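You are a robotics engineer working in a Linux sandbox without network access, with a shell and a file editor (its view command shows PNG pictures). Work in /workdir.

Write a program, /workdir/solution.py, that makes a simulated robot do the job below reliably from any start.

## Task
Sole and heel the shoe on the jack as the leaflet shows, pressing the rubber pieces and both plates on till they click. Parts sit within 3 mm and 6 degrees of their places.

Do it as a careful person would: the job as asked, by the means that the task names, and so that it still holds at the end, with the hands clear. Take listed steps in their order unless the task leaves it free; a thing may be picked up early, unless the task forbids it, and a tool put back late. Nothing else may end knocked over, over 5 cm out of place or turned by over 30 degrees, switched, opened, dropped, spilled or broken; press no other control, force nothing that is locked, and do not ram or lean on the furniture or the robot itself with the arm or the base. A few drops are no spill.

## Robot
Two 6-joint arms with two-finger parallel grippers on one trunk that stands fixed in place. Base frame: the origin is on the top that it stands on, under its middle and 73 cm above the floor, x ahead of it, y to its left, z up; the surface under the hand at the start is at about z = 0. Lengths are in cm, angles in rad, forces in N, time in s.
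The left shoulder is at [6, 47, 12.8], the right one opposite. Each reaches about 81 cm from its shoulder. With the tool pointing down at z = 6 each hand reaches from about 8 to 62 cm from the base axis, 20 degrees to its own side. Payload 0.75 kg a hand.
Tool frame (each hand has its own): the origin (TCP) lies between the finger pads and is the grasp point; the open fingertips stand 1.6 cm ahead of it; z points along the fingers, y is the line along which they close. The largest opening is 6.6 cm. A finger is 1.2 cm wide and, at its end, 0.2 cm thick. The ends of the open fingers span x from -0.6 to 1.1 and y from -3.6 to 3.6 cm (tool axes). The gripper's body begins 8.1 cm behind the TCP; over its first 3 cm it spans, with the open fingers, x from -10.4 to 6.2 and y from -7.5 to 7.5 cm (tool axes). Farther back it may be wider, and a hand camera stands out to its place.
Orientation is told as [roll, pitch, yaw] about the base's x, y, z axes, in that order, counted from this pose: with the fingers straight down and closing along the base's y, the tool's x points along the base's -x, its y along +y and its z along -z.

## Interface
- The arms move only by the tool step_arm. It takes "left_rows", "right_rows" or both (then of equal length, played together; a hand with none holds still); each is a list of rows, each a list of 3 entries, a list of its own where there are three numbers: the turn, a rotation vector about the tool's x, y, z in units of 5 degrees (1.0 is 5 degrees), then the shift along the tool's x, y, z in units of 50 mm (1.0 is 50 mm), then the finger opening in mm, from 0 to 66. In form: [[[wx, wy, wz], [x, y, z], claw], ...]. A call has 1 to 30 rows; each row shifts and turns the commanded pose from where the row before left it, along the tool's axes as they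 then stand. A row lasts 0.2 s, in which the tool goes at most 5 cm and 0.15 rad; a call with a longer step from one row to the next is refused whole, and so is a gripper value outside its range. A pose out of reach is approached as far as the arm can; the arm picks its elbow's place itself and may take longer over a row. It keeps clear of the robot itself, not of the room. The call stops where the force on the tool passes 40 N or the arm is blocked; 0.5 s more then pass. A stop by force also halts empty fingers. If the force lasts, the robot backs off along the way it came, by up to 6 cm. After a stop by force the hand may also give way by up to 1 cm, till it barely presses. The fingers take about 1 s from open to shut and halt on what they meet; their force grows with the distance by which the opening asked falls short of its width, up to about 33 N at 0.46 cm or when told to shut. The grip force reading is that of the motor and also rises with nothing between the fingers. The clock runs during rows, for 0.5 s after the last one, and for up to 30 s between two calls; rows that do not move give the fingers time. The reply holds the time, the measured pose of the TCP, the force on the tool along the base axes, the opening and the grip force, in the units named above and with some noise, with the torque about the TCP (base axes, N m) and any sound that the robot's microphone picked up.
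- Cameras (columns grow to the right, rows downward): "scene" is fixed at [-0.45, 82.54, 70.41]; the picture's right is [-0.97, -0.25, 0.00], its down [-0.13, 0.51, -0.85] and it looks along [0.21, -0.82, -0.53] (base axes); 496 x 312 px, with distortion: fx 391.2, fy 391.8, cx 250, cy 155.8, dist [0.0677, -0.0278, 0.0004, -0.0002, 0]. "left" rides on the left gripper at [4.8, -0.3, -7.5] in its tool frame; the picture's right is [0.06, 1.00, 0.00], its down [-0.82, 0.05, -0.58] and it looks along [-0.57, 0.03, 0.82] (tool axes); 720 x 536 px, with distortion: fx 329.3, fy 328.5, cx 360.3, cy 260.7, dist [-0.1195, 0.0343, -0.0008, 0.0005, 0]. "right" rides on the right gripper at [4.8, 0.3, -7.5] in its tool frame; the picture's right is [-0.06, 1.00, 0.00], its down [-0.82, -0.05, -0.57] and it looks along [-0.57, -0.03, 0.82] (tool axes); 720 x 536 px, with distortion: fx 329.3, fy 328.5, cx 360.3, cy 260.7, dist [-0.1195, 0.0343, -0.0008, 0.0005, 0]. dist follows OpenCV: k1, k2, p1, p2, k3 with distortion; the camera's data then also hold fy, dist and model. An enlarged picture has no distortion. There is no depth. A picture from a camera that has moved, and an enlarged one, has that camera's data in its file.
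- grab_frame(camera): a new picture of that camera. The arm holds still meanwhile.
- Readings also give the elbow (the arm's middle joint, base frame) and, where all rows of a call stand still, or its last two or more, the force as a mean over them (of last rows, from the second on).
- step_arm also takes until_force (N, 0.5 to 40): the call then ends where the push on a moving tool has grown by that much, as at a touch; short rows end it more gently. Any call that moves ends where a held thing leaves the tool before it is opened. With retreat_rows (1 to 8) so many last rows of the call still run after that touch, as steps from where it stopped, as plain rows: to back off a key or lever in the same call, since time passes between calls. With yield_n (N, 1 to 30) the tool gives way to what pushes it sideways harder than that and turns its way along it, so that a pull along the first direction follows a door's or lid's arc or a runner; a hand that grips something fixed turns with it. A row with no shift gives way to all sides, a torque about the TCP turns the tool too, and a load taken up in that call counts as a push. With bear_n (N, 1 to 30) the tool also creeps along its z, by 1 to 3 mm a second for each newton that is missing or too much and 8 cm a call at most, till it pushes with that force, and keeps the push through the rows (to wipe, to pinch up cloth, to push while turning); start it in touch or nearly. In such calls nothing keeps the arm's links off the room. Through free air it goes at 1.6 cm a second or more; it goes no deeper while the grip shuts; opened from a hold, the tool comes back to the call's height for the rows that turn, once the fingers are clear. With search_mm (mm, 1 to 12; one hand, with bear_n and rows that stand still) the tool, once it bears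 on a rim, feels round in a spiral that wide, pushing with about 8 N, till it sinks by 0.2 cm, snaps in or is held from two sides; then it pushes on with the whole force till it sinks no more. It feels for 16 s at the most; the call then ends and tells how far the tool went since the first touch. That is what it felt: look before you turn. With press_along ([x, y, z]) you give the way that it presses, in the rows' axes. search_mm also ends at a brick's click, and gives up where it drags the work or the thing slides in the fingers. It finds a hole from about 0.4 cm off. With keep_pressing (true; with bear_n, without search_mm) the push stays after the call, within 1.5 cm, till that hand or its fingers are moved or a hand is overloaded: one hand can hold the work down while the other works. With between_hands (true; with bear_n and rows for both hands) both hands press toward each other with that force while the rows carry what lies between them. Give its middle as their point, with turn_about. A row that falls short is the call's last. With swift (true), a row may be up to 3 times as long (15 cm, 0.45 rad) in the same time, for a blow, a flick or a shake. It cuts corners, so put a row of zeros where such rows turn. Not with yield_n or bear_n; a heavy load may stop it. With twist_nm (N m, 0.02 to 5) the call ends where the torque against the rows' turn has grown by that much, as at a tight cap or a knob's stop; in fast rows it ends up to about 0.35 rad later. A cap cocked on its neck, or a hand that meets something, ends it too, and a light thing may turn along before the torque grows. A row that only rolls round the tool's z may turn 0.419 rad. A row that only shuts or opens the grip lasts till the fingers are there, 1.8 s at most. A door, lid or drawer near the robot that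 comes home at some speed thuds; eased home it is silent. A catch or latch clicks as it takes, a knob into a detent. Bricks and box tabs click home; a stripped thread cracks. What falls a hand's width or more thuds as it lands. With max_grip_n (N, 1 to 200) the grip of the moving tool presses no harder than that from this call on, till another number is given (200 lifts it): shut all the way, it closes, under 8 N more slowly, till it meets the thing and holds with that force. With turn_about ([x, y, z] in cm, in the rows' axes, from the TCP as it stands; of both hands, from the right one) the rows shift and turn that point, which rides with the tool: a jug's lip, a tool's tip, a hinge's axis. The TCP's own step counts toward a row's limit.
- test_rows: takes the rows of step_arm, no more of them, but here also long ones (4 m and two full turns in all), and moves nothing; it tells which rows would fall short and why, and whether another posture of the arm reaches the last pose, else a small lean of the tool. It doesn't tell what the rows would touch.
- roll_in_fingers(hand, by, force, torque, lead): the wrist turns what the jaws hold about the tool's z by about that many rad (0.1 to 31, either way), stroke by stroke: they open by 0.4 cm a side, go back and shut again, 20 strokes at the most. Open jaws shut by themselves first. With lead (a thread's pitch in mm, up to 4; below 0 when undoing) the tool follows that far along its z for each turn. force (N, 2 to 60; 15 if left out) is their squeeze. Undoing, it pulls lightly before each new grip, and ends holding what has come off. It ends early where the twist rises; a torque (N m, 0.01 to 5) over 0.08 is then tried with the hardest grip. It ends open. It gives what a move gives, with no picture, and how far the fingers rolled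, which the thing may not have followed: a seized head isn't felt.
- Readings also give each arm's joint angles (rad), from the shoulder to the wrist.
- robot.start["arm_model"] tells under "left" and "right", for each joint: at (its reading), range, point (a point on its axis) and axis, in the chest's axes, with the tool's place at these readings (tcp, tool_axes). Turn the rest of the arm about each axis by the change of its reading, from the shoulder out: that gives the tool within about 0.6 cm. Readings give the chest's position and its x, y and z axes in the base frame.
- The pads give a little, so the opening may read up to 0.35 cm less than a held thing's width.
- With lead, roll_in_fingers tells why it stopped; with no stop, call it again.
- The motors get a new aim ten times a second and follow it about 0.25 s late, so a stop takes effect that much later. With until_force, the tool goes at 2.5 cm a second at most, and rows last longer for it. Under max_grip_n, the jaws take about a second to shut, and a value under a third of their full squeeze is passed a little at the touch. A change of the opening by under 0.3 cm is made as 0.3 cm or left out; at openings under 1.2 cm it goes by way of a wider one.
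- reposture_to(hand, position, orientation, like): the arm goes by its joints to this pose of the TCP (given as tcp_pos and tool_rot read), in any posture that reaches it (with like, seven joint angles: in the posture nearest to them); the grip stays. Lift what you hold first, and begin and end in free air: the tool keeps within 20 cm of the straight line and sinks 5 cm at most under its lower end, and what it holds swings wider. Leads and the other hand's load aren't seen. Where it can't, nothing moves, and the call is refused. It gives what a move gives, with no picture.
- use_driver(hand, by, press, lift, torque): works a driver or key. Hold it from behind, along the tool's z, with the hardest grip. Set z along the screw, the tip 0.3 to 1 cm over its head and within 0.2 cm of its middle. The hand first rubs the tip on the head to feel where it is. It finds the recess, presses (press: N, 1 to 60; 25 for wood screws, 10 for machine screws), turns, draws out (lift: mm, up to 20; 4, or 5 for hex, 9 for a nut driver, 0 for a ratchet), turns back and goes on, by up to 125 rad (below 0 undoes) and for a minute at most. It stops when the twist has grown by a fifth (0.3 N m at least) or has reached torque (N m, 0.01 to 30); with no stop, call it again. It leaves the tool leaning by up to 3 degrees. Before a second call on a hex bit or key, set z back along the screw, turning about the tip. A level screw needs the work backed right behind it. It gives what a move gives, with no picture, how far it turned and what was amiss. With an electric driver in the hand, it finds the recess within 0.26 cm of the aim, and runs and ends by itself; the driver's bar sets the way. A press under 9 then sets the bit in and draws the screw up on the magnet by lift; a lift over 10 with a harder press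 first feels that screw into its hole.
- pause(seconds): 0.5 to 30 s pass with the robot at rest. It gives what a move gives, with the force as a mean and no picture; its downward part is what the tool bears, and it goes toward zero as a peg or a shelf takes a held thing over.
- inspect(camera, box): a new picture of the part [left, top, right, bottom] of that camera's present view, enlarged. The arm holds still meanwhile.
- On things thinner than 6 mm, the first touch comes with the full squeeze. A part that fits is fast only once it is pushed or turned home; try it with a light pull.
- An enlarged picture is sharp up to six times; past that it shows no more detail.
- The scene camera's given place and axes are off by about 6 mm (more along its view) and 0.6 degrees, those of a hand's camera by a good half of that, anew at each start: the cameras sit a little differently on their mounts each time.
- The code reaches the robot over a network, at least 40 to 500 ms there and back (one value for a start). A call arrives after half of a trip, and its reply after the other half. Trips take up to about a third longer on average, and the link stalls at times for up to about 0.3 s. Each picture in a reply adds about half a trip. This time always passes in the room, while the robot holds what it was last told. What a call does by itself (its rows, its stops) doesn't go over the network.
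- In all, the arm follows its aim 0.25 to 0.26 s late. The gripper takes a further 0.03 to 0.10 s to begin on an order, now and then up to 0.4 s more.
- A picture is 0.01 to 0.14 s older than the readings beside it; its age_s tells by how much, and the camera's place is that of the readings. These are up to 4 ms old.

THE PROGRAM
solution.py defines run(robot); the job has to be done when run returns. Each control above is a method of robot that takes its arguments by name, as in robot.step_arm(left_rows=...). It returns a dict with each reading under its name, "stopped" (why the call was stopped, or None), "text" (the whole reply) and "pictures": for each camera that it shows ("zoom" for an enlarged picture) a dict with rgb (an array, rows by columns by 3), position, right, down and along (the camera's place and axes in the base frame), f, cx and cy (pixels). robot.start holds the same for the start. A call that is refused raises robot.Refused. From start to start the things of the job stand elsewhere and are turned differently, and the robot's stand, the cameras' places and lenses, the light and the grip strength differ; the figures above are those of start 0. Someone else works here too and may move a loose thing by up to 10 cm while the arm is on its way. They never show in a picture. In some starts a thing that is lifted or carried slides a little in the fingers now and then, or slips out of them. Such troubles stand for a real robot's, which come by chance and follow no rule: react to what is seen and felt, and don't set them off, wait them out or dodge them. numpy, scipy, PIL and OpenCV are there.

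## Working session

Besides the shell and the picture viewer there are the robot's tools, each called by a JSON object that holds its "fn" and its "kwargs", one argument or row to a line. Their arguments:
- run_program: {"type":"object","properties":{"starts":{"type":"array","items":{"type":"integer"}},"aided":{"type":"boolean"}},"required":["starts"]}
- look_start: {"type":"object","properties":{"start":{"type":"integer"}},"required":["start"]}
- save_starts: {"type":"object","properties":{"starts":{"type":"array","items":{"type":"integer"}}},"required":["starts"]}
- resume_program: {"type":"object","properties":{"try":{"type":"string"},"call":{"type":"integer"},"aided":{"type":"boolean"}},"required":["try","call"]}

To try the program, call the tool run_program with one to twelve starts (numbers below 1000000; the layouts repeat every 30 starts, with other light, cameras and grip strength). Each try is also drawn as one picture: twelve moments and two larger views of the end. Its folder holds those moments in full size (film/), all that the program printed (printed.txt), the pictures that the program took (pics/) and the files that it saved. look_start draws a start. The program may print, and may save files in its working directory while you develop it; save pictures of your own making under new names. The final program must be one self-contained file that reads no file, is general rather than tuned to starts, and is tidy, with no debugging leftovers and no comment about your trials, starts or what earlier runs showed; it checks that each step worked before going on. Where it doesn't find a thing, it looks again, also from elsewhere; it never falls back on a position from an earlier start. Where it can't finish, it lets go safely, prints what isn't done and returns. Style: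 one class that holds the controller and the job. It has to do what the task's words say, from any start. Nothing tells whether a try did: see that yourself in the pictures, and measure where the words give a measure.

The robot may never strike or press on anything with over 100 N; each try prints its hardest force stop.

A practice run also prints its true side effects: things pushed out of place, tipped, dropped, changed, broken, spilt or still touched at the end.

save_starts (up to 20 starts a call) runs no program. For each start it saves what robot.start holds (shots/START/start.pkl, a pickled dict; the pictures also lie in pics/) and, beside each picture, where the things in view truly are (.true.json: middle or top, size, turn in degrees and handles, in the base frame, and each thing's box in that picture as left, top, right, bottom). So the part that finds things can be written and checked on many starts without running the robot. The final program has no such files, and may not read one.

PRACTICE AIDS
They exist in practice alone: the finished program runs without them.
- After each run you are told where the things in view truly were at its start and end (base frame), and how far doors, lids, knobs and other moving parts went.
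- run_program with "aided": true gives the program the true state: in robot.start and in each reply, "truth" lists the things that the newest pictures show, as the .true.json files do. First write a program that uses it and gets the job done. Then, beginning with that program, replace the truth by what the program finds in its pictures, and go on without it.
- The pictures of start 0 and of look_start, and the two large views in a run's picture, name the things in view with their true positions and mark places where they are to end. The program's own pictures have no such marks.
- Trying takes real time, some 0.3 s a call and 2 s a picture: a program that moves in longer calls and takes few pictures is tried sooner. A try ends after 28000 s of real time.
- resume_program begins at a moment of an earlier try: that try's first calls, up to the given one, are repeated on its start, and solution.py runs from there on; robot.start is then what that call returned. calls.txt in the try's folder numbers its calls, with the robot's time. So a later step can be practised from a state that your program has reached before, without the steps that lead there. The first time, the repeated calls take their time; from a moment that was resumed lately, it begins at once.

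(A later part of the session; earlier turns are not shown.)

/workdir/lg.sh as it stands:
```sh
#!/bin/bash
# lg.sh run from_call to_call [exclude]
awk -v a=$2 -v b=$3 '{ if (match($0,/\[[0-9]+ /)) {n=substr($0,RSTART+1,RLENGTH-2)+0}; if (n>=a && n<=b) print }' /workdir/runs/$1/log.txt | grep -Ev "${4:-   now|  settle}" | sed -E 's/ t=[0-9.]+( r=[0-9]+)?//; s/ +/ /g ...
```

```bash
cd /workdir && X="route|readgap|examine|settle"; ./lg.sh 025_start0 130 231 "$X" | grep -v "sup .00"; ./lg.sh 025_start0 231 763 | grep -E "thread|gripped|HALT|plan" | cut -c1-110 | head -70
```

```text
[130] seat 29 cork filler sup .80 merit .78 colour .92
[130] shoe 29 sup .96 seen .19 [-.001 -. .001 .004 .001 -. ]
[130] lies [-.025 -.007 . -.003 -.061 .419] astray .50
[130] CHECKPOINT 130 leather outsole
[130] plan leather outsole left cost 1.69 tilt 14 [-6.935 .022 -1.366] w 6.09 ('via', array([ 9.239, 12.25 , 1.384]), True)
[143] lower [ .012 .003 .004 -.092 .431 -.481] [-2.2 7.8 3.7]
[143] at part [ .012 .003 .004 -.092 .431 -.481] [-2.2 7.8 3.7]
[143] gripped 6.58 6.088 [-. -. -. . . .] [-2.2 7.8 3.7]
[143] HALT the fingers missed the leather outsole
[147] plan leather outsole left cost 1.68 tilt 0 [-7.2 .014 -1.485] w 6.09 ('via', array([12.796, 13.241, 1.588]), True)
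[151] plan leather outsole left cost 1.52 tilt 7 [-7.352 .009 -1.425] w 6.09 ('via', array([11.201, 14.051, 1.555]), True)
[159] lower [-.002 .005 .002 -.137 .013 -.087] [ 1. -2.8 4.9]
[159] at part [-.002 .005 .002 -.137 .013 -.087] [ 1. -2.8 4.9]
[160] gripped 6.04 6.088 [ .003 .001 .005 .02 -.005 .11 ] [-.7 .2 4.9]
[163] lower [-.002 .002 -.003 -.127 -.004 -.079] [-.5 -3.8 2.9]
[166] plan leather outsole left cost .14 tilt 0 [-3.633 .284 -1.181] w 5.60 
[175] lower [ .001 -.001 .001 -.019 -.069 -.091] [ 1.2 -2.8 4.9]
[175] at part [ .001 -.001 .001 -.019 -.069 -.091] [ 1.2 -2.8 4.9]
[176] gripped 5.55 5.604 [-. . . .039 .001 .06 ] [-.1 1.7 5.9]
 [178] step_arm ['stopped in row 5 (left hand): the held thing left the tool; the commanded pose is now the measured one']
[178] HALT the leather outsole has slipped out
[183] assign leather outsole .87 [12.161 12.288 1.392] 11
[183] plan leather outsole left cost .24 tilt 0 [-3.633 .284 -1.181] w 5.60 
[191] lower [-.004 . -.005 .017 .027 -.073] [ .2 -2.2 4.2]
[191] at part [-.004 . -.005 .017 .027 -.073] [ .2 -2.2 4.2]
[192] gripped 5.55 5.604 [-. -. .002 . .03 .06 ] [ 1.9 -7.5 11.1]
[196] hold 45 sup .82 seen .66 [ .01 .084 .015 -.101 .004 .047]
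[196] shoe 45 sup .81 seen .40 [-. -.001 .002 -.007 -.031 -.04 ]
[199] hold 46 sup .87 seen .67 [ .001 . -. .009 .005 -.012]
[201] lower [-.001 -.004 -.001 .046 -.014 -.146] [ 2. -2.5 6.9]
[202] hold 47 sup .73 seen .69 [ .002 .09 -.003 -.011 .004 .021]
[202] thread (0, 0) miss .9 entry 3.08 [.054 .026 3.043 .043 .028 2.797]
[205] hold 48 sup .85 seen .69 [-.002 .001 .001 .005 -. -.002]
[209] lower [ .007 .003 -.002 -.085 .054 -.381] [ 1. -.7 4.8]
[210] hold 49 sup .76 seen .70 [-.003 .09 .002 .01 -.008 .016]
[210] thread (0, 0) miss .8 entry 3.08 [.095 .157 3.238 .086 .16 3.015]
[213] hold 50 sup .76 seen .70 [-.001 .016 .001 .016 -.001 -.007]
[215] lower [ .013 .003 -.007 -.018 .059 -.606] [ 6.8 -13.6 5. ]
[216] hold 51 sup .75 seen .69 [-. .017 -. .001 .001 .005]
[216] thread (.16, 0) miss .7 entry 3.08 [.234 .099 3.005 .234 .116 2.991]
[219] hold 52 sup .76 seen .70 [. .004 . .002 .001 .003]
[221] lower [ .004 -.002 -.001 .01 .091 -.023] [-1.6 1.3 1.9]
[222] hold 53 sup .74 seen .69 [ . .001 -. -.002 -.003 .003]
[222] thread (-.16, 0) miss .6 entry 3.08 [-.04 .054 2.358 -.04 .058 2.362]
[224] hold 54 sup .74 seen .68 [-.001 -. .001 .011 -.004 -.007]
[226] lower [-.001 -.006 .002 .075 -.013 -.01 ] [ .5 -2. 4.3]
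[231] seat 55 leather outsole sup .77 merit .65 colour .78
[231] lies [-.001 -.005 . .08 .012 -.071] astray .13
[231] CHECKPOINT 231 brown heel lift
[231] plan brown heel lift right cost .25 tilt 14 [.224 . .219] w 6.16 
[231] plan brown heel lift right cost .25 tilt 14 [.224 . .219] w 6.16 
[244] gripped 6.04 6.164 [ .001 -. -.002 -.022 -.029 -.009] [-5.9 -2.1 .7]
[258] thread (0, 0) miss .8 entry 2.58 [-.281 .202 2.598 -.282 .204 2.521]
[267] thread (0, 0) miss .5 entry 2.58 [-.163 .395 2.547 -.163 .385 2.508]
[274] thread (.16, 0) miss .8 entry 2.58 [.124 .21 2.537 .124 .199 2.498]
[284] thread (-.16, 0) miss .9 entry 2.58 [-.287 .205 2.563 -.287 .214 2.52 ]
[292] thread (0, 0) miss .1 entry 2.58 [-.071 .231 2.535 -.071 .245 2.503]
[301] thread (0, .16) miss .7 entry 2.58 [-.177 .483 2.526 -.177 .48 2.495]
[312] thread (0, -.16) miss 1.6 entry 2.58 [-.107 .003 2.388 -.108 .009 2.364]
[320] thread (0, 0) miss .9 entry 2.58 [-.286 .219 2.536 -.286 .22 2.495]
[321] HALT the brown heel lift did not go onto its pins
[329] plan brown heel lift right cost .27 tilt 14 [.224 . .219] w 6.16 
[341] gripped 6.04 6.164 [-. -. -. -.04 -.01 -. ] [-6.5 -2.1 2. ]
[355] thread (0, 0) miss 1.7 entry 2.58 [-.144 .059 2.451 -.144 .055 2.424]
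[366] thread (0, 0) miss 1.5 entry 2.58 [-.316 -.006 2.548 -.317 .01 2.498]
[374] thread (.16, 0) miss .8 entry 2.58 [-.088 .037 2.444 -.088 .051 2.419]
[380] thread (-.16, 0) miss .7 entry 2.58 [-.506 .077 2.554 -.506 .091 2.513]
[394] thread (0, 0) miss 3.0 entry 2.58 [-.395 -.137 2.481 -.395 -.13 2.466]
[401] thread (0, .16) miss .6 entry 2.58 [-.079 .085 2.392 -.08 .095 2.375]
[412] thread (0, -.16) miss 2.4 entry 2.58 [-.35 -.151 2.517 -.351 -.144 2.474]
[421] thread (0, 0) miss .9 entry 2.58 [-.296 .091 2.536 -.297 .102 2.468]
[422] HALT the brown heel lift did not go onto its pins
[430] plan brown heel lift right cost .35 tilt 14 [.224 . .219] w 6.16 
[440] gripped 6.04 6.164 [-.001 .003 .005 -.095 -.038 -.015] [-7. -2.3 . ]
[454] thread (0, 0) miss 3.8 entry 2.58 [-.237 -.044 2.553 -.237 -.036 2.52 ]
[461] thread (0, 0) miss .7 entry 2.58 [-.267 .002 2.582 -.267 .02 2.532]
[469] thread (.16, 0) miss 1.0 entry 2.58 [-.034 .064 2.234 -.034 .055 2.209]
[475] plan tan heel lift right cost .25 tilt 14 [.224 . .219] w 6.16 
[488] gripped 6.04 6.164 [ .001 .001 -.004 -.086 -.059 -.022] [-6.2 -4.1 .4]
[501] thread (0, 0) miss .8 entry 2.08 [-.304 .028 2.056 -.304 .035 2.033]
[509] thread (0, 0) miss .6 entry 2.08 [-.297 .04 2.042 -.298 .039 2.014]
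[515] thread (.16, 0) miss .9 entry 2.08 [-.027 .056 1.383 -.027 .062 1.383]
[521] plan brown heel lift right cost .26 tilt 14 [.224 . .219] w 6.16 
[531] gripped 6.04 6.164 [-.003 -.004 . -.07 -.144 -.029] [-5.9 -4. . ]
[540] thread (0, 0) miss .9 entry 1.58 [-.282 .05 1.601 -.283 .064 1.562]
[548] thread (0, 0) miss 1.0 entry 1.58 [-.245 .017 1.598 -.246 .027 1.547]
[559] thread (.16, 0) miss 1.7 entry 1.58 [-.117 .099 1.482 -.117 .099 1.451]
[568] thread (-.16, 0) miss .5 entry 1.58 [-.547 .064 1.547 -.547 .067 1.536]
[577] thread (0, 0) miss .7 entry 1.58 [-.243 . 1.575 -.243 .008 1.538]
[584] thread (0, .16) miss .9 entry 1.58 [-.211 .161 1.6 -.211 .164 1.563]
[590] thread (0, -.16) miss .8 entry 1.58 [-.373 -.055 1.553 -.373 -.05 1.542]
[598] thread (0, 0) miss .5 entry 1.58 [-.296 -.031 1.596 -.296 -.014 1.577]
[599] HALT the brown heel lift did not go onto its pins
[607] plan brown heel lift right cost .33 tilt 21 [.157 . .276] w 6.16 
[621] gripped 6.04 6.132 [ . -. .002 .024 -.047 -.008] [-4.2 -4.7 -.8]
[630] thread (0, 0) miss 1.0 entry 1.58 [-.183 .258 1.572 -.183 .263 1.566]
[636] thread (0, 0) miss .7 entry 1.58 [-.265 .231 1.561 -.265 .23 1.561]
[641] thread (.16, 0) miss .6 entry 1.58 [-.06 .352 1.578 -.06 .342 1.573]
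[652] thread (-.16, 0) miss 2.3 entry 1.58 [-.359 .279 1.566 -.359 .283 1.526]
[666] thread (0, 0) miss 1.2 entry 1.58 [-.164 .091 1.44 -.164 .084 1.434]
[673] thread (0, .16) miss .8 entry 1.58 [-.202 .385 1.57 -.202 .384 1.565]
[682] thread (0, -.16) miss .5 entry 1.58 [-.09 -.022 .941 -.09 -.01 .934]
[688] plan tan heel lift right cost .26 tilt 21 [.157 . .276] w 6.16 
[700] gripped 6.04 6.164 [ . -. -. .041 -.102 .039] [-6.6 -2.5 1.6]
[709] thread (0, 0) miss .8 entry 1.08 [-.133 .201 1.143 -.134 .208 1.093]
[715] thread (0, 0) miss .7 entry 1.08 [-.282 .288 1.074 -.282 .282 1.072]
[721] thread (.16, 0) miss .6 entry 1.08 [.117 .341 1.09 .117 .331 1.052]
[732] thread (-.16, 0) miss 1.0 entry 1.08 [-.246 .182 1.13 -.246 .197 1.1 ]
[743] thread (0, 0) miss .9 entry 1.08 [-.213 .249 1.214 -.214 .256 1.144]
[751] thread (0, .16) miss .5 entry 1.08 [-.234 .36 1.171 -.234 .377 1.119]
[757] thread (0, -.16) miss .8 entry 1.08 [-.062 .02 .563 -.062 .022 .571]
[763] plan rubber heel piece right cost 1.72 tilt 21 [.823 . .326] w 6.16 ('via', array([13., 8., .]), False)
```

```bash
cd /workdir; wc -l src/*.py; cat build.py
```

```text
   171 src/a_base.py
   231 src/b_shapes.py
   296 src/c_vision.py
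   469 src/d_control.py
    91 src/e_job.py
   597 src/e_job2.py
    31 src/x_collect.py
    16 src/x_first.py
    33 src/x_fric.py
     7 src/x_probe.py
    21 src/x_touch.py
  1963 total
import sys,glob
parts=[open(p).read() for p in sorted(glob.glob('/workdir/src/[a-e]_*.py'))]
core=''.join(parts)
open('/workdir/cob.py','w').write(core)
tail=open(f'/workdir/src/{sys.argv[1]}.py').read() if len(sys.argv)>1 else None
if tail is not None: open('/workdir/solution.py','w').write(core+tail)
```

```bash
cd /workdir; cat src/a_base.py; cat src/d_control.py
```

```text
"""Sole and heel the shoe on the jack, in the order of the leaflet.

Every thing is found by fitting its known outline to the edges in the hand cameras' pictures.
The shoe also serves as the target on which both arms calibrate their own joints. Lengths are
in cm, angles in rad, and poses are 4 x 4 matrices. A twist is a small motion: a turn about
a pivot, then a shift, both along the base axes.
"""
import functools
import itertools
import re
from types import SimpleNamespace as Record

import cv2
import numpy as np
from numpy.linalg import inv, norm
from scipy.linalg import block_diag
from scipy.ndimage import gaussian_filter1d
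from scipy.optimize import lsq_linear
from scipy.spatial.transform import Rotation

# ---------------------------------------------------------------------------- rigid motions


def shift(x=0.0, y=0.0, z=0.0):
    pose = np.eye(4)
    pose[:3, 3] = x, y, z
    return pose


def turn(x=0.0, y=0.0, z=0.0):
    pose = np.eye(4)
    pose[:3, :3] = cv2.Rodrigues(np.array([x, y, z], float))[0]
    return pose


def turn_of(pose):
    return Rotation.from_matrix(pose[:3, :3]).as_rotvec()


def carry(pose, points):
    return np.asarray(points, float) @ pose[:3, :3].T + pose[:3, 3]


def twisted(pose, twist, pivot):
    return shift(*(pivot + twist[3:])) @ turn(*twist[:3]) @ shift(*-pivot) @ pose


def twist_between(start, end, pivot):
    motion = end @ inv(start)
    return np.r_[turn_of(motion), carry(motion, pivot) - pivot]


def slant(pose):
    """Angle between a frame's z and the vertical."""
    return np.arccos(np.clip(pose[2, 2], -1, 1))


def upright(pose):
    return shift(*pose[:3, 3]) @ turn(z=np.arctan2(pose[1, 0], pose[0, 0]))


def unit(vectors):
    return vectors / (norm(vectors, axis=-1, keepdims=True) + 1e-12)


# ---------------------------------------------------------------------------- the arms
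# The "tool" frame has the TCP's axes and lies midway between the ends of the fingers.

DOWN = np.diag([-1.0, 1.0, -1.0, 1.0])
TIPS = shift(0.4, 0.0, 1.6)
ELBOW_OFFSET, UPPER_ARM, FOREARM, HAND = 5.955, 30.0, 30.0, 19.97
LOWEST = np.array([-1.9, -1.5, 0.5, -2.9, 0.2, -2.95])
HIGHEST = np.array([1.9, 1.15, 2.85, 2.9, 2.1, 2.95])
OPEN = 6.6


def shoulder(side):
    return np.array([6.0, -47.0 * side, 12.8])


def links(side, q):
    """Frames of the upper arm, the forearm and the TCP; side is +1 right, -1 left."""
    upper = shift(*shoulder(side)) @ turn(z=side * q[0]) @ turn(y=q[1])
    fore = upper @ shift(ELBOW_OFFSET, 0, UPPER_ARM) @ turn(y=q[2])
    wrist = fore @ shift(z=FOREARM) @ turn(z=side * q[3]) @ turn(y=q[4]) @ turn(z=side * q[5])
    return upper, fore, wrist @ shift(z=HAND)


def forward(side, q):
    return links(side, q)[2]


def inverse(side, tcp):
    """Joint angles for one or many TCP poses, elbow up; a pose that is too far gives an elbow out of range."""
    x, y, z = (tcp[..., :3, 3] - HAND * tcp[..., :3, 2] - shoulder(side)).T
    upper = np.hypot(ELBOW_OFFSET, UPPER_ARM)
    crook = np.arctan2(ELBOW_OFFSET, UPPER_ARM)
    bend = np.arccos(np.clip((x * x + y * y + z * z - upper**2 - FOREARM**2) / (2 * upper * FOREARM), -1, 0.97))
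    waist = np.arctan2(y, x)
    lean = np.arctan2(np.hypot(x, y), z) - crook - np.arctan2(FOREARM * np.sin(bend), upper + FOREARM * np.cos(bend))
    fore = Rotation.from_euler("ZY", np.array([waist, lean + bend + crook]).T).as_matrix()
    rest = fore.swapaxes(-1, -2) @ tcp[..., :3, :3]
    return np.array([side * waist, lean, bend + crook, side * np.arctan2(rest[..., 1, 2], rest[..., 0, 2]),
                     np.arccos(np.clip(rest[..., 2, 2], -1, 1)), side * np.arctan2(rest[..., 2, 1], -rest[..., 2, 0])]).T


def in_range(q, margin=0.0):
    return np.all((q > LOWEST + margin) & (q < HIGHEST - margin), axis=-1)


def strain(q):
    """A cost for postures that are stretched or near the wrist's dead point."""
    _, _, elbow, twist, wrist, _ = q.T
    return 3 * np.maximum(1.15 - elbow, 0) ** 2 + 3 * np.maximum(0.55 - wrist, 0) ** 2 + 0.03 * twist**2


def lead(side, q, sense):
    """How far each joint's command must run ahead to overcome weight and friction."""
    reach = norm(forward(side, q)[:2, 3] - shoulder(side)[:2])
    rising = np.array([0.002, 0.004 - 0.00019 * reach, -0.001, 0.002, 0.0, 0.002])
    falling = np.array([-0.002, -0.011 - 0.00057 * reach, -0.012, 0.0, -0.005, -0.001])
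    return np.where(sense > 0, rising, falling)


def tcp_of(reply, name):
    pose = shift(*reply[name + "_tcp_pos"])
    pose[:3, :3] = Rotation.from_euler("xyz", reply[name + "_tool_rot"]).as_matrix()
    return pose @ DOWN


def camera_of(picture):
    pose = shift(*picture["position"])
    axes = np.c_[picture["right"], picture["down"], picture["along"]]
    pose[:3, :3] = Rotation.from_matrix(axes).as_matrix()
    return pose


def both_fingers(points, opening):
    """Points given for one finger, with y counted outward from its pad, on both fingers."""
    points = np.asarray(points, float) + [0, opening / 2, 0]
    return np.vstack([points, points * [1, -1, 1]])


FINGER_EDGES = [((0.5, 0, 0), (-0.5, 0, 0), 8), ((-0.5, 0, 0), (-2.156, 0.46, -4.6), 30),
                ((0.5, 0.165, 0), (1.013, 1.325, -2.6), 30)]
FINGER_HULL = [(0.5, 0, 0), (-0.5, 0, 0), (0.5, 0.17, 0), (-2.8, 0.5, -6), (1.02, 1.35, -2.6),
               (1.7, 2.2, -4.5), (2.8, 2.2, -6.5), (2.6, 0.5, -6.5), (-2.2, 0.2, -8), (2.0, 2.2, -8)]
FINGER_POINTS = [(x * (0.5 + 0.35 * d), y * (0.2 + 0.42 * d) + 0.08 * d * (1 - y), -d)
                 for d in (0, 0.8, 1.8, 3.2, 5) for x in (-1, 1) for y in (0, 1)]
BODY_BALLS = np.array([(0, y, -10.8, 2.4) for y in (-5.7, -2, 2, 5.7)]
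                      + [(-9.4, y, -13.4, 2.3) for y in (-0.8, 0.8)]
                      + [(-5.5, 0, -14.5, 1.8), (5, 0, -9.8, 1.3), (0, 0, -15, 3.2), (0, 0, -21, 3.6)])
ARM_BALLS = [np.array([(0, 0, z) for z in (18, 24, 30)]),
             np.array([(0, 0, z) for z in (0, 6, 12, 18, 24)])]
ARM_RADIUS = 3.6


def block(pose, low, high):
    """An obstacle: the box between two corners that are given in the frame of pose."""
    low, high = np.array(low, float), np.array(high, float)
    return inv(pose @ shift(*(low + high) / 2)), (high - low) / 2


def gaps(blocks, points):
    """Distance of each point from the nearest block, negative inside."""
    frames = np.array([frame for frame, _ in blocks])
    halves = np.array([half for _, half in blocks])
    local = points @ frames[:, :3, :3].transpose(0, 2, 1) + frames[:, None, :3, 3]
    beyond = np.abs(local) - halves[:, None]
    return (norm(np.maximum(beyond, 0), axis=2) + np.minimum(beyond.max(axis=2), 0)).min(axis=0)


# ---------------------------------------------------------------------------- the robot at work

ERROR_SPREAD = np.r_[[0.035] * 6, [0.005] * 3, [0.08] * 3, [0.1] * 3]
SIGHTING_SPREAD = np.r_[[0.001] * 3, [0.025] * 3]
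SWAY = 0.008
DETOUR = 1.2
ASIDES = [(0, 0), (0, 0), (0.16, 0), (-0.16, 0), (0, 0), (0, 0.16), (0, -0.16), (0, 0)]
TABLE = block(np.eye(4), (-60, -120, -50), (120, 120, 0))
SPOTS = [(18, 18), (40, 14), (42, 40), (22, 44), (26, -20), (26, -42),
         (30, 28), (40, -2), (13, 2), (13, -16), (36, -30), (32, 54), (10, 30), (48, 26)]


class Halt(Exception):
    """A move or a step could not be made."""


class Missing(Halt):
    """A thing is nowhere to be seen."""


class Cobbler:
    def __init__(self, robot):
        self.robot = robot
        rest = robot.pause(seconds=1.0)
        self.arms = [self.new_arm("left", -1, rest), self.new_arm("right", 1, rest)]
        self.left, self.right = self.arms
        self.shoe = shift(25, 0, SEAT_HEIGHT)
        self.layers = [Record(part=SHOE, pose=SHOE.seat)]
        self.furniture = {"shoe": [block(np.eye(4), (15, -22, 0), (35, 25, 17))],
                          "leaflet": [block(np.eye(4), (46, -60, 0), (75, 12, 27))], "boards": [], "posts": []}
        self.things = [Record(part=part, holds=holds_of(part, part.grips, part.bite), pose=None, last=None,
                              view=None, support=0.0, done=False) for part in LEAFLET_ORDER]
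        self.sightings, self.hints, self.screens = [], [], []
        self.clicked = self.uncovered = False
        self.note(rest)

    def new_arm(self, name, side, rest):
        """All that is known of an arm; given is where the readings put its camera, mount where it truly is."""
        lens = self.robot.grab_frame(camera=name)["pictures"][name]
        given = inv(tcp_of(rest, name)) @ camera_of(lens)
        return Record(name=name, side=side, lens=lens, given=given, mount=inv(TIPS) @ given,
                      errors=np.zeros(15), aim=None, sense=np.ones(6), trim=np.zeros((2, 6)),
                      opening=OPEN, held=None, table=None)

    # ------------------------------------------------------------------------ where the arms are

    def note(self, reply):
        for arm in self.arms:
            arm.q = np.delete(reply[arm.name + "_joint angles"], 2)
            arm.read = tcp_of(reply, arm.name)
            arm.gap = reply[arm.name + "_opening"]
            arm.force = np.array(reply[arm.name + "_wrist_force"])
        return self.listen(reply)

    def listen(self, reply):
        """A catch snaps as it takes and pops as it lets go."""
        for sound in re.findall("snap|click|pop", " ".join(re.findall("heard:.*", reply["text"]))):
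            self.clicked = sound != "pop"
        return reply

    @staticmethod
    def corrected(side, q, errors, read=None):
        """The tool's pose with the errors of joints, hand and foot put right."""
        tcp = forward(side, q + errors[:6])
        if read is not None:
            tcp = tcp @ inv(forward(side, q)) @ read
        return shift(*errors[12:]) @ tcp @ TIPS @ shift(*errors[9:12]) @ turn(*errors[6:9])

    def tool(self, arm):
        return self.corrected(arm.side, arm.q, arm.errors, arm.read)

    def joints_for(self, arm, tool):
        errors = arm.errors
        tcp = shift(*-errors[12:]) @ tool @ inv(TIPS @ shift(*errors[9:12]) @ turn(*errors[6:9]))
        return inverse(arm.side, tcp) - errors[:6]

    def calibrate(self):
        """Find the arms' errors and the shoe's place from all sightings of the shoe."""
        def misses(values):
            shoe = shift(*values[30:33]) @ turn(z=values[33])
            errors = dict(zip((-1, 1), values[:30].reshape(2, 15)))
            return np.concatenate([
                twist_between(self.corrected(s.side, s.q, errors[s.side], s.read) @ s.shoe, shoe, shoe[:3, 3])
                for s in self.sightings])

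        trust = block_diag(*(inv(sighting.doubt) for sighting in self.sightings))
        values = np.r_[self.left.errors, self.right.errors, self.shoe[:3, 3], turn_of(self.shoe)[2]]
        usual = np.r_[np.zeros(30), values[30:32], SEAT_HEIGHT, values[33]]
        prior = np.diag(1 / np.r_[ERROR_SPREAD, ERROR_SPREAD, 10, 10, 0.15, 1] ** 2)
        for _ in range(2):
            miss = misses(values)
            rows = np.array([(misses(values + 1e-3 * step) - miss) / 1e-3 for step in np.eye(34)]).T
            values += np.linalg.solve(rows.T @ trust @ rows + prior, prior @ (usual - values) - rows.T @ trust @ miss)
        self.shoe = shift(*values[30:33]) @ turn(z=values[33])
        self.left.errors, self.right.errors = values[:30].reshape(2, 15)
        self.say("calibrate", np.abs(misses(values).reshape(-1, 6)).max(axis=0))

    # ------------------------------------------------------------------------ keeping clear

    def blocks(self, arm, but=None):
        """Everything that this arm must keep off, but for one thing."""
        other = self.other(arm)
        upper, fore, tcp = links(other.side, other.q + other.errors[:6])
        found = [TABLE, block(upper, (-4, -5, 0), (7, 5, 33)), block(fore, (-4, -5, 0), (4, 5, 33)),
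                 block(tcp, (-12, -8, -23), (7, 8, 2))]
        return found + self.standing(but)

    def standing(self, but=None):
        """What stands and lies on the table."""
        found = [block(np.eye(4), (-20, -5.5, 0), (5.5, 5.5, 80))]
        for side in (-1, 1):
            foot = shift(*shoulder(side)[:2])
            found += [block(foot, (-20, -9.5, 0), (9.5, 9.5, 2)), block(foot, (-6, -6, 0), (6, 6, 16))]
        for more in self.furniture.values():
            found += more
        for thing in self.things:
            if thing.pose is not None and thing is not but:
                found += blocks_of(thing.part, thing.pose)
        return found

    def other(self, arm):
        return self.left if arm is self.right else self.right

    def clearance(self, arm, q, blocks, opening=None, held=None, slack=0.0):
        """The least distance between the arm, with what it holds, and these blocks or itself.

        The fingers and the held part may come nearer than the rest by slack.
        """
        upper, fore, _ = links(arm.side, q + arm.errors[:6])
        points = [BODY_BALLS[:, :3], both_fingers(FINGER_POINTS, arm.gap if opening is None else opening)]
        if held is not None:
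            points.append(carry(held.pose, held.part.rim[::6]))
        points = carry(self.corrected(arm.side, q, arm.errors), np.vstack(points))
        room = gaps(blocks + [block(upper, (-2.5, -3.5, 0), (2.5, 3.5, 30))], points) + slack
        room[:len(BODY_BALLS)] -= BODY_BALLS[:, 3] + slack
        limbs = gaps(blocks, np.vstack([carry(upper, ARM_BALLS[0]), carry(fore, ARM_BALLS[1])])) - ARM_RADIUS
        return min(room.min(), limbs.min())

    def way_out(self, arm, q, blocks):
        """Nothing where the hand can rise freely from these joint angles, else a point beside them where it can."""
        tool = self.corrected(arm.side, q, arm.errors)

        def room(x, y):
            moves = [shift(x * k, y * k, 0.5) for k in (0.5, 1)] + [shift(x, y, z) for z in (4, 8, 12)]
            way = np.clip(self.joints_for(arm, moves @ tool), LOWEST, HIGHEST)
            return min([2.0] + [self.clearance(arm, via, blocks, held=arm.held) for via in way]) - 0.05 * np.hypot(x, y)

        if tool[2, 3] > SEAT_HEIGHT - 3 or room(0, 0) > 0.5:
            return []
        asides = [(reach * np.cos(way), reach * np.sin(way)) for reach in (0, 4, 8) for way in np.arange(8) * np.pi / 4]
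        return [self.joints_for(arm, shift(*max(asides, key=lambda aside: room(*aside)), 0.5) @ tool)]

    def route(self, arm, goal):
        """A short way to these joint angles, over raised points where need be."""
        blocks = self.blocks(arm)
        places = [self.corrected(arm.side, q, arm.errors)[:3, 3] for q in (arm.q, goal)]
        rooms = [self.clearance(arm, q, blocks, held=arm.held) for q in (arm.q, goal)]

        def raised(q, height):
            tool = self.corrected(arm.side, q, arm.errors)
            inward = unit((shoulder(arm.side) - tool[:3, 3]) * [1, 1, 0]) * (norm(tool[:3, 3] - shoulder(arm.side)) > 45)
            via = self.joints_for(arm, shift(*0.3 * max(height - 4, 0) * inward + [0, 0, height]) @ tool)
            via[[3, 5]] = np.where(np.abs(via - q) > 2, q, via)[[3, 5]]
< truncated lines 336-364 >
... least = None, 2.0
        for way in sorted(ways, key=length):
            legs = list(zip(map(tuple, way), map(tuple, way[1:])))
            if all(shortfall(*leg) < least for leg in legs):
                best, least = way, max(shortfall(*leg) for leg in legs)
            if least == 0:
                break
        self.say("      route", len(best or []), "%.2f" % least)
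        if best is None:
            raise Halt(f"the {arm.name} arm has no free way")
        return best[1:]

    # ------------------------------------------------------------------------ moving

    def send(self, arm, rows, **options):
        """Play rows of (step, opening); false if they are stopped, after which the command is unknown."""
        rows = [[(turn_of(step) / np.radians(5)).tolist(), (step[:3, 3] / 5).tolist(), float(10 * opening)]
                for step, opening in rows]
        for first in range(0, len(rows), 30):
            try:
                stopped = self.note(self.robot.step_arm(**{arm.name + "_rows": rows[first:first + 30]}, **options))["stopped"]
            except self.robot.Refused as refusal:
                stopped = str(refusal)
            if stopped:
                arm.aim = None
            if arm.held is not None and ("left the tool" in str(stopped) or arm.gap < max(arm.held.gap - 0.8, 0.1)):
                raise Halt(f"the {self.lose(arm).part.name} has slipped out")
            if stopped:
                return False
        return True

    def lose(self, arm):
        """The held thing is out of the fingers, somewhere under where it was."""
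        held, arm.held = arm.held, None
        held.thing.last = self.tool(arm) @ held.pose
        return held.thing

    def follow(self, arm, path, pace=4.0, sway=0.0, rest=0, learn=True):
        """Go through joint angles, with each joint commanded as far ahead as its friction needs.

        A slight sway about the tool's axis carries small moves through the dead band of the arm's own
        control. What a joint still trails by is learnt for the next move, unless the hand may be in touch.
        """
        known = arm.aim is not None
        q, aim, poses = arm.q, arm.aim if known else arm.q, []
        for goal in path:
            arm.sense = np.where(np.abs(goal - q) > [0.0008, 0.002, 0.002, 0.0008, 0.0008, 0.0008], np.sign(goal - q), arm.sense)
            q, start = goal, aim
            aim = goal + lead(arm.side, goal, arm.sense) + np.where(arm.sense > 0, *arm.trim)
            for count in itertools.count(max(1, int(np.abs(aim - start).max() / 0.3))):
                leg = [forward(arm.side, between) for between in np.linspace(start, aim, count + 1)]
                steps = [inv(a) @ b for a, b in zip(leg, leg[1:])]
                if all(norm(step[:3, 3]) <= pace and norm(turn_of(step)) <= 0.125 for step in steps):
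                    break
            poses += leg[1:] if poses else leg
        poses += poses[-1:] * rest
        for k in range(1, len(poses) - 1):
            poses[k] = poses[k] @ turn(z=sway * (-1) ** (len(poses) - k + 1))
        arm.aim = aim if known else None
        if not self.send(arm, [(inv(a) @ b, arm.opening) for a, b in zip(poses, poses[1:])]):
            return False
        if known and learn:
            branch = np.array([arm.sense > 0, arm.sense < 0]) | [True, False, False, True, True, True]
            arm.trim = np.clip(arm.trim + 0.7 * branch * (q - arm.q), -0.015, 0.015)
        return True

    def take_command(self, arm):
        """Give the arm a known command where it stands, in free air."""
        aim = arm.q + lead(arm.side, arm.q, arm.sense)
        tcp = forward(arm.side, aim)
        try:
            self.note(self.robot.reposture_to(
                hand=arm.name, position=tcp[:3, 3].tolist(), like=np.insert(aim, 2, 0.0).tolist(),
                orientation=Rotation.from_matrix((tcp @ DOWN)[:3, :3]).as_euler("xyz").tolist()))
            arm.aim, arm.trim = aim, np.zeros((2, 6))
        except self.robot.Refused:
            arm.aim = None

    def travel(self, arm, goal):
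        if arm.aim is None:
            self.take_command(arm)
        if not self.follow(arm, self.route(arm, goal), rest=1):
            raise Halt(f"the {arm.name} arm was stopped on its way")

    def park(self, arm):
        rest = np.r_[0.0, -0.45, 1.6, 0.0, 1.85, arm.q[5]]
        if np.abs(rest - arm.q).max() > 0.15:
            self.travel(arm, rest)

    def glide(self, arm, goal, pace=1.0, **options):
        """Move the tool along a straight line."""
        start = self.tool(arm)
        way = twist_between(start, goal, start[:3, 3])
        offset = arm.q - self.joints_for(arm, start)
        count = int(norm(way[3:]) / 1.5 + norm(way[:3]) / 0.15) + 1
        path = [self.joints_for(arm, twisted(start, way * (k + 1) / count, start[:3, 3])) + offset for k in range(count)]
        if np.abs(np.diff([arm.q] + path, axis=0)).max() > 0.8:
            raise Halt(f"the {arm.name} wrist is at its limit")
        return self.follow(arm, path, pace, **options)

    def settle(self, arm, goal, pivot, tolerance, tries=8):
        """Correct the tool in small steps until its miss about pivot is within tolerance (a twist)."""
        for attempt in range(tries + 1):
            miss = twist_between(self.tool(arm), goal, pivot) / tolerance
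            self.say("      settle", miss * tolerance, arm.sense)
            if np.abs(miss).max() < 1 or attempt == tries:
                return np.abs(miss).max()
            here = self.corrected(arm.side, arm.q, arm.errors)
            rows = np.array([twist_between(here, self.corrected(arm.side, arm.q + 1e-3 * step, arm.errors), pivot)
                             for step in np.eye(6)]).T * 1e3 / np.array(tolerance)[:, None]
            rows, wanted = np.vstack([rows, np.diag([90, 90, 40, 25, 25, 15])]), np.r_[miss, np.zeros(6)]
            for kept in ([1, 2], [1], []):
                # The shoulder and the elbow have much play, so they are reversed only where nothing else helps.
                onward = np.isin(np.arange(6), kept) * arm.sense
                step = lsq_linear(rows, wanted, (np.where(onward > 0, 0, -1), np.where(onward < 0, 0, 1))).x
                if np.abs(miss - rows[:6] @ step).max() < 0.8:
                    break
            if not self.follow(arm, [arm.q + step], sway=SWAY, rest=2):
                raise Halt(f"the {arm.name} hand met something")

    def lower(self, arm, goal, insist=False):
        """Go gently down to a pose, or as far as the way is free; gives how far short the tool stays."""
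        trim = arm.trim
        for _ in range(1 + insist):
            before = self.tool(arm)[2, 3] - goal[2, 3]
            self.glide(arm, goal, max(0.3, before / 6), sway=SWAY, rest=1, learn=False)
            short = self.tool(arm)[2, 3] - goal[2, 3]
            self.say("      lower", twist_between(self.tool(arm), goal, goal[:3, 3]), arm.force)
            if not 0.1 < short < 0.35:
                break
            arm.trim = trim + [[0, 0.003, 0, 0, 0, 0], [0] * 6]
        arm.trim = trim
        return short

    def relax(self, arm):
        """Command the hand to where it is, so that it no longer pushes."""
        self.follow(arm, [arm.q], learn=False)

    def grip(self, arm, opening, **options):
        arm.opening = float(np.clip(opening, 0, OPEN))
        if abs(arm.opening - arm.gap) > 0.1 or options:
            self.send(arm, [(np.eye(4), arm.opening)], **options)

    # ------------------------------------------------------------------------ looking

    def photo(self, arm, around=None, bare=False):
        """A picture by the hand's camera, enlarged to some points if they are given."""
        height, width = arm.lens["rgb"].shape[:2]
        box = [0, 0, width, height]
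        if around is not None:
            local = carry(inv(self.tool(arm) @ arm.mount), around)
            ray = np.clip(local[:, :2] / np.maximum(local[:, 2:], 0.5), -1.3, 1.3)
            square = np.square(ray).sum(axis=1, keepdims=True)
            ray *= 1 + arm.lens["dist"][0] * square + arm.lens["dist"][1] * square**2
            place = np.clip(ray * arm.lens["f"] + [arm.lens["cx"], arm.lens["cy"]], 0, box[2:])
            half = np.array(box[2:]) / 2 * np.clip(((np.ptp(place, axis=0) + 40) / box[2:]).max(), 0.25, 1.0)
            middle = np.clip((place.min(axis=0) + place.max(axis=0)) / 2, half, box[2:] - half)
            box = [int(round(value)) for value in np.r_[middle - half, middle + half]]
        picture = self.listen(self.robot.inspect(camera=arm.name, box=box))["pictures"]["zoom"]
        read = camera_of(picture) @ inv(arm.given)
        tool = self.corrected(arm.side, arm.q, arm.errors, read)
        view = Record(arm=arm, q=arm.q, read=read, tool=tool, pose=tool @ arm.mount, f=picture["f"],
                      centre=np.array([picture["cx"], picture["cy"]]), faint=2.0, table=arm.table,
                      shade=0.2 if around is None else 1.0,
                      image=cv2.GaussianBlur(picture["rgb"].astype(np.float32), (0, 0), 0.7),
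                      hidden=np.zeros(picture["rgb"].shape[:2], np.uint8))
        if not bare:
            self.hide_fingers(view)
        return view

    def imagine(self, arm, tool):
        """What the camera would have in sight with the tool at this pose."""
        view = Record(arm=arm, tool=tool, pose=tool @ arm.mount, f=0.9 * arm.lens["f"],
                      centre=np.array([arm.lens["cx"], arm.lens["cy"]]),
                      hidden=np.zeros(arm.lens["rgb"].shape[:2], np.uint8))
        self.hide_fingers(view)
        if arm.held is not None:
            hide_part(view, arm.held.part, tool @ arm.held.pose)
        return view

    @staticmethod
    def hide_fingers(view):
        for hull in both_fingers(FINGER_HULL, view.arm.gap).reshape(2, -1, 3):
            corners = project(view, carry(view.tool, hull)).astype(np.float32)
            hide(view, cv2.convexHull(corners)[:, 0], 3 + view.f / 120)
        height, width = view.hidden.shape
        cv2.rectangle(view.hidden, (0, 0), (width - 1, height - 1), 255, 8)

    def vantage(self, arm, target, distance, headings=None, aslant=0.0):
        """Joint angles from which the camera sees a point, nearly from above and without much travel."""
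        blocks = self.blocks(arm)
        ray = arm.mount[:3, :3] @ unit(np.array([0, -0.35, 1]))
        options = []
        for yaw in np.arange(12) * np.pi / 6 if headings is None else headings:
            for pitch, roll in itertools.product(np.arange(-0.75, 0.8, 0.25), (0, -0.3, 0.3, -0.6, 0.6)):
                tool = turn(z=yaw) @ turn(y=pitch) @ turn(x=roll) @ DOWN
                sight = tool[:3, :3] @ ray
                tool[:3, 3] = target - distance * sight - tool[:3, :3] @ arm.mount[:3, 3]
                q = self.joints_for(arm, tool)
                if in_range(q, 0.05):
                    options.append((3 * (np.arccos(-sight[2]) - aslant) ** 2 + 0.08 * norm(q - arm.q), q, sight))
        for _, q, sight in sorted(options, key=lambda option: option[0]):
            line = target - np.outer(np.arange(4, distance, 1.5), sight)
            if self.clearance(arm, q, blocks) > 2.0 and gaps(blocks, line).min() > 0.5:
                return q
        return None

    def mount_camera(self, arm):
        """Measure how the camera sits on the hand, by the fingers in its picture."""
        view = self.photo(arm, bare=True)
        fingers = find_fingers(view, view.tool, arm.gap)
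        if fingers.support > 0.6:
            arm.mount = inv(fingers.pose) @ view.pose
            view.pose = view.tool @ arm.mount
        self.hide_fingers(view)
        return view, fingers.support > 0.6

    def seek_shoe(self, view, half, yaws):
        """Search a picture for the bare shoe, and calibrate the arms with it; false if it is not there."""
        guesses = [pose for height in (0, -1.5, 1.5)
                   for pose in sweep(view, SHOE, [shift(z=height) @ self.shoe @ SHOE.seat], half, yaws, 2)]
        spread = [0.06] * 3 + [2.0] * 3
        fits = [fit(view, SHOE, guess, spread, 1.2) for guess in guesses]
        best = fit(view, SHOE, max(fits, key=lambda result: result.support * result.seen).pose, spread, 0.5)
        if best.support < 0.6 or best.seen < 0.4:
            return False
        shoe = best.pose @ inv(SHOE.seat)
        doubt = inv(best.information / 4 + np.diag([100, 100, 100, 0.1, 0.1, 0.1])) + np.diag(SIGHTING_SPREAD**2)
        self.sightings.append(Record(side=view.arm.side, q=view.q, read=view.read, shoe=inv(view.tool) @ shoe, doubt=doubt))
        if len(self.sightings) == 1:
            self.shoe = upright(shoe)
        self.calibrate()
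        return True

    def find_shoe(self):
        for arm in self.arms:
            self.grip(arm, OPEN)
            self.park(arm)
        for arm, y in ((self.right, 0), (self.left, 6), (self.right, -10), (self.left, 15)):
            q = self.vantage(arm, np.array([25.0, y, 17.5]), 28, (0, np.pi), 0.2)
            if q is not None:
                self.travel(arm, q)
                view, _ = self.mount_camera(arm)
                self.shoe = shift(25, y, SEAT_HEIGHT)
                if self.seek_shoe(view, (14, 18), np.arange(0, 2 * np.pi, np.pi / 40)):
                    return
                self.park(arm)
        raise Halt("the shoe was not found")

    def learn_arms(self):
        """Let each arm look at the shoe from all round."""
        for arm in self.arms[::-1]:
            self.park(self.other(arm))
            mounted, before = False, len(self.sightings)
            for k in (0, 1, 2, 3, 0.5, 2.5):
                if k % 1 and len(self.sightings) >= before + 3:
                    break
                self.furniture["shoe"] = self.shoe_blocks()
                target = carry(self.shoe, (-5 * np.cos(k * np.pi / 2), 0, 1.5))
                heading = turn_of(self.shoe)[2] + k * np.pi / 2
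                q = self.vantage(arm, target, 21, (heading - 0.2, heading, heading + 0.2))
                if q is None:
                    continue
                self.travel(arm, q)
                view, mounted = (self.photo(arm), True) if mounted else self.mount_camera(arm)
                if mounted:
                    self.seek_shoe(view, (4, 4), np.arange(-0.16, 0.17, 0.04))
            if len(self.sightings) < before + 2:
                raise Halt(f"the {arm.name} hand could not see the shoe")
        self.furniture["shoe"] = self.shoe_blocks()

    def shoe_blocks(self):
        found = [block(self.shoe, (-12.6, -4.7, -SEAT_HEIGHT), (12.6, 4.7, 1.5 - SEAT_HEIGHT)),
                 block(self.shoe, (-11, -3, -SEAT_HEIGHT), (11, 3, -3))] + blocks_of(SHOE, self.shoe @ SHOE.seat, 7.5)
        for pins, top in ((HEEL_PINS, HEEL_PIN_TOP), (TOE_PINS, TOE_PIN_TOP)):
            found.append(block(self.shoe, (*np.min(pins, axis=0) - PIN_RADIUS, 0), (*np.max(pins, axis=0) + PIN_RADIUS, top)))
        return found
```

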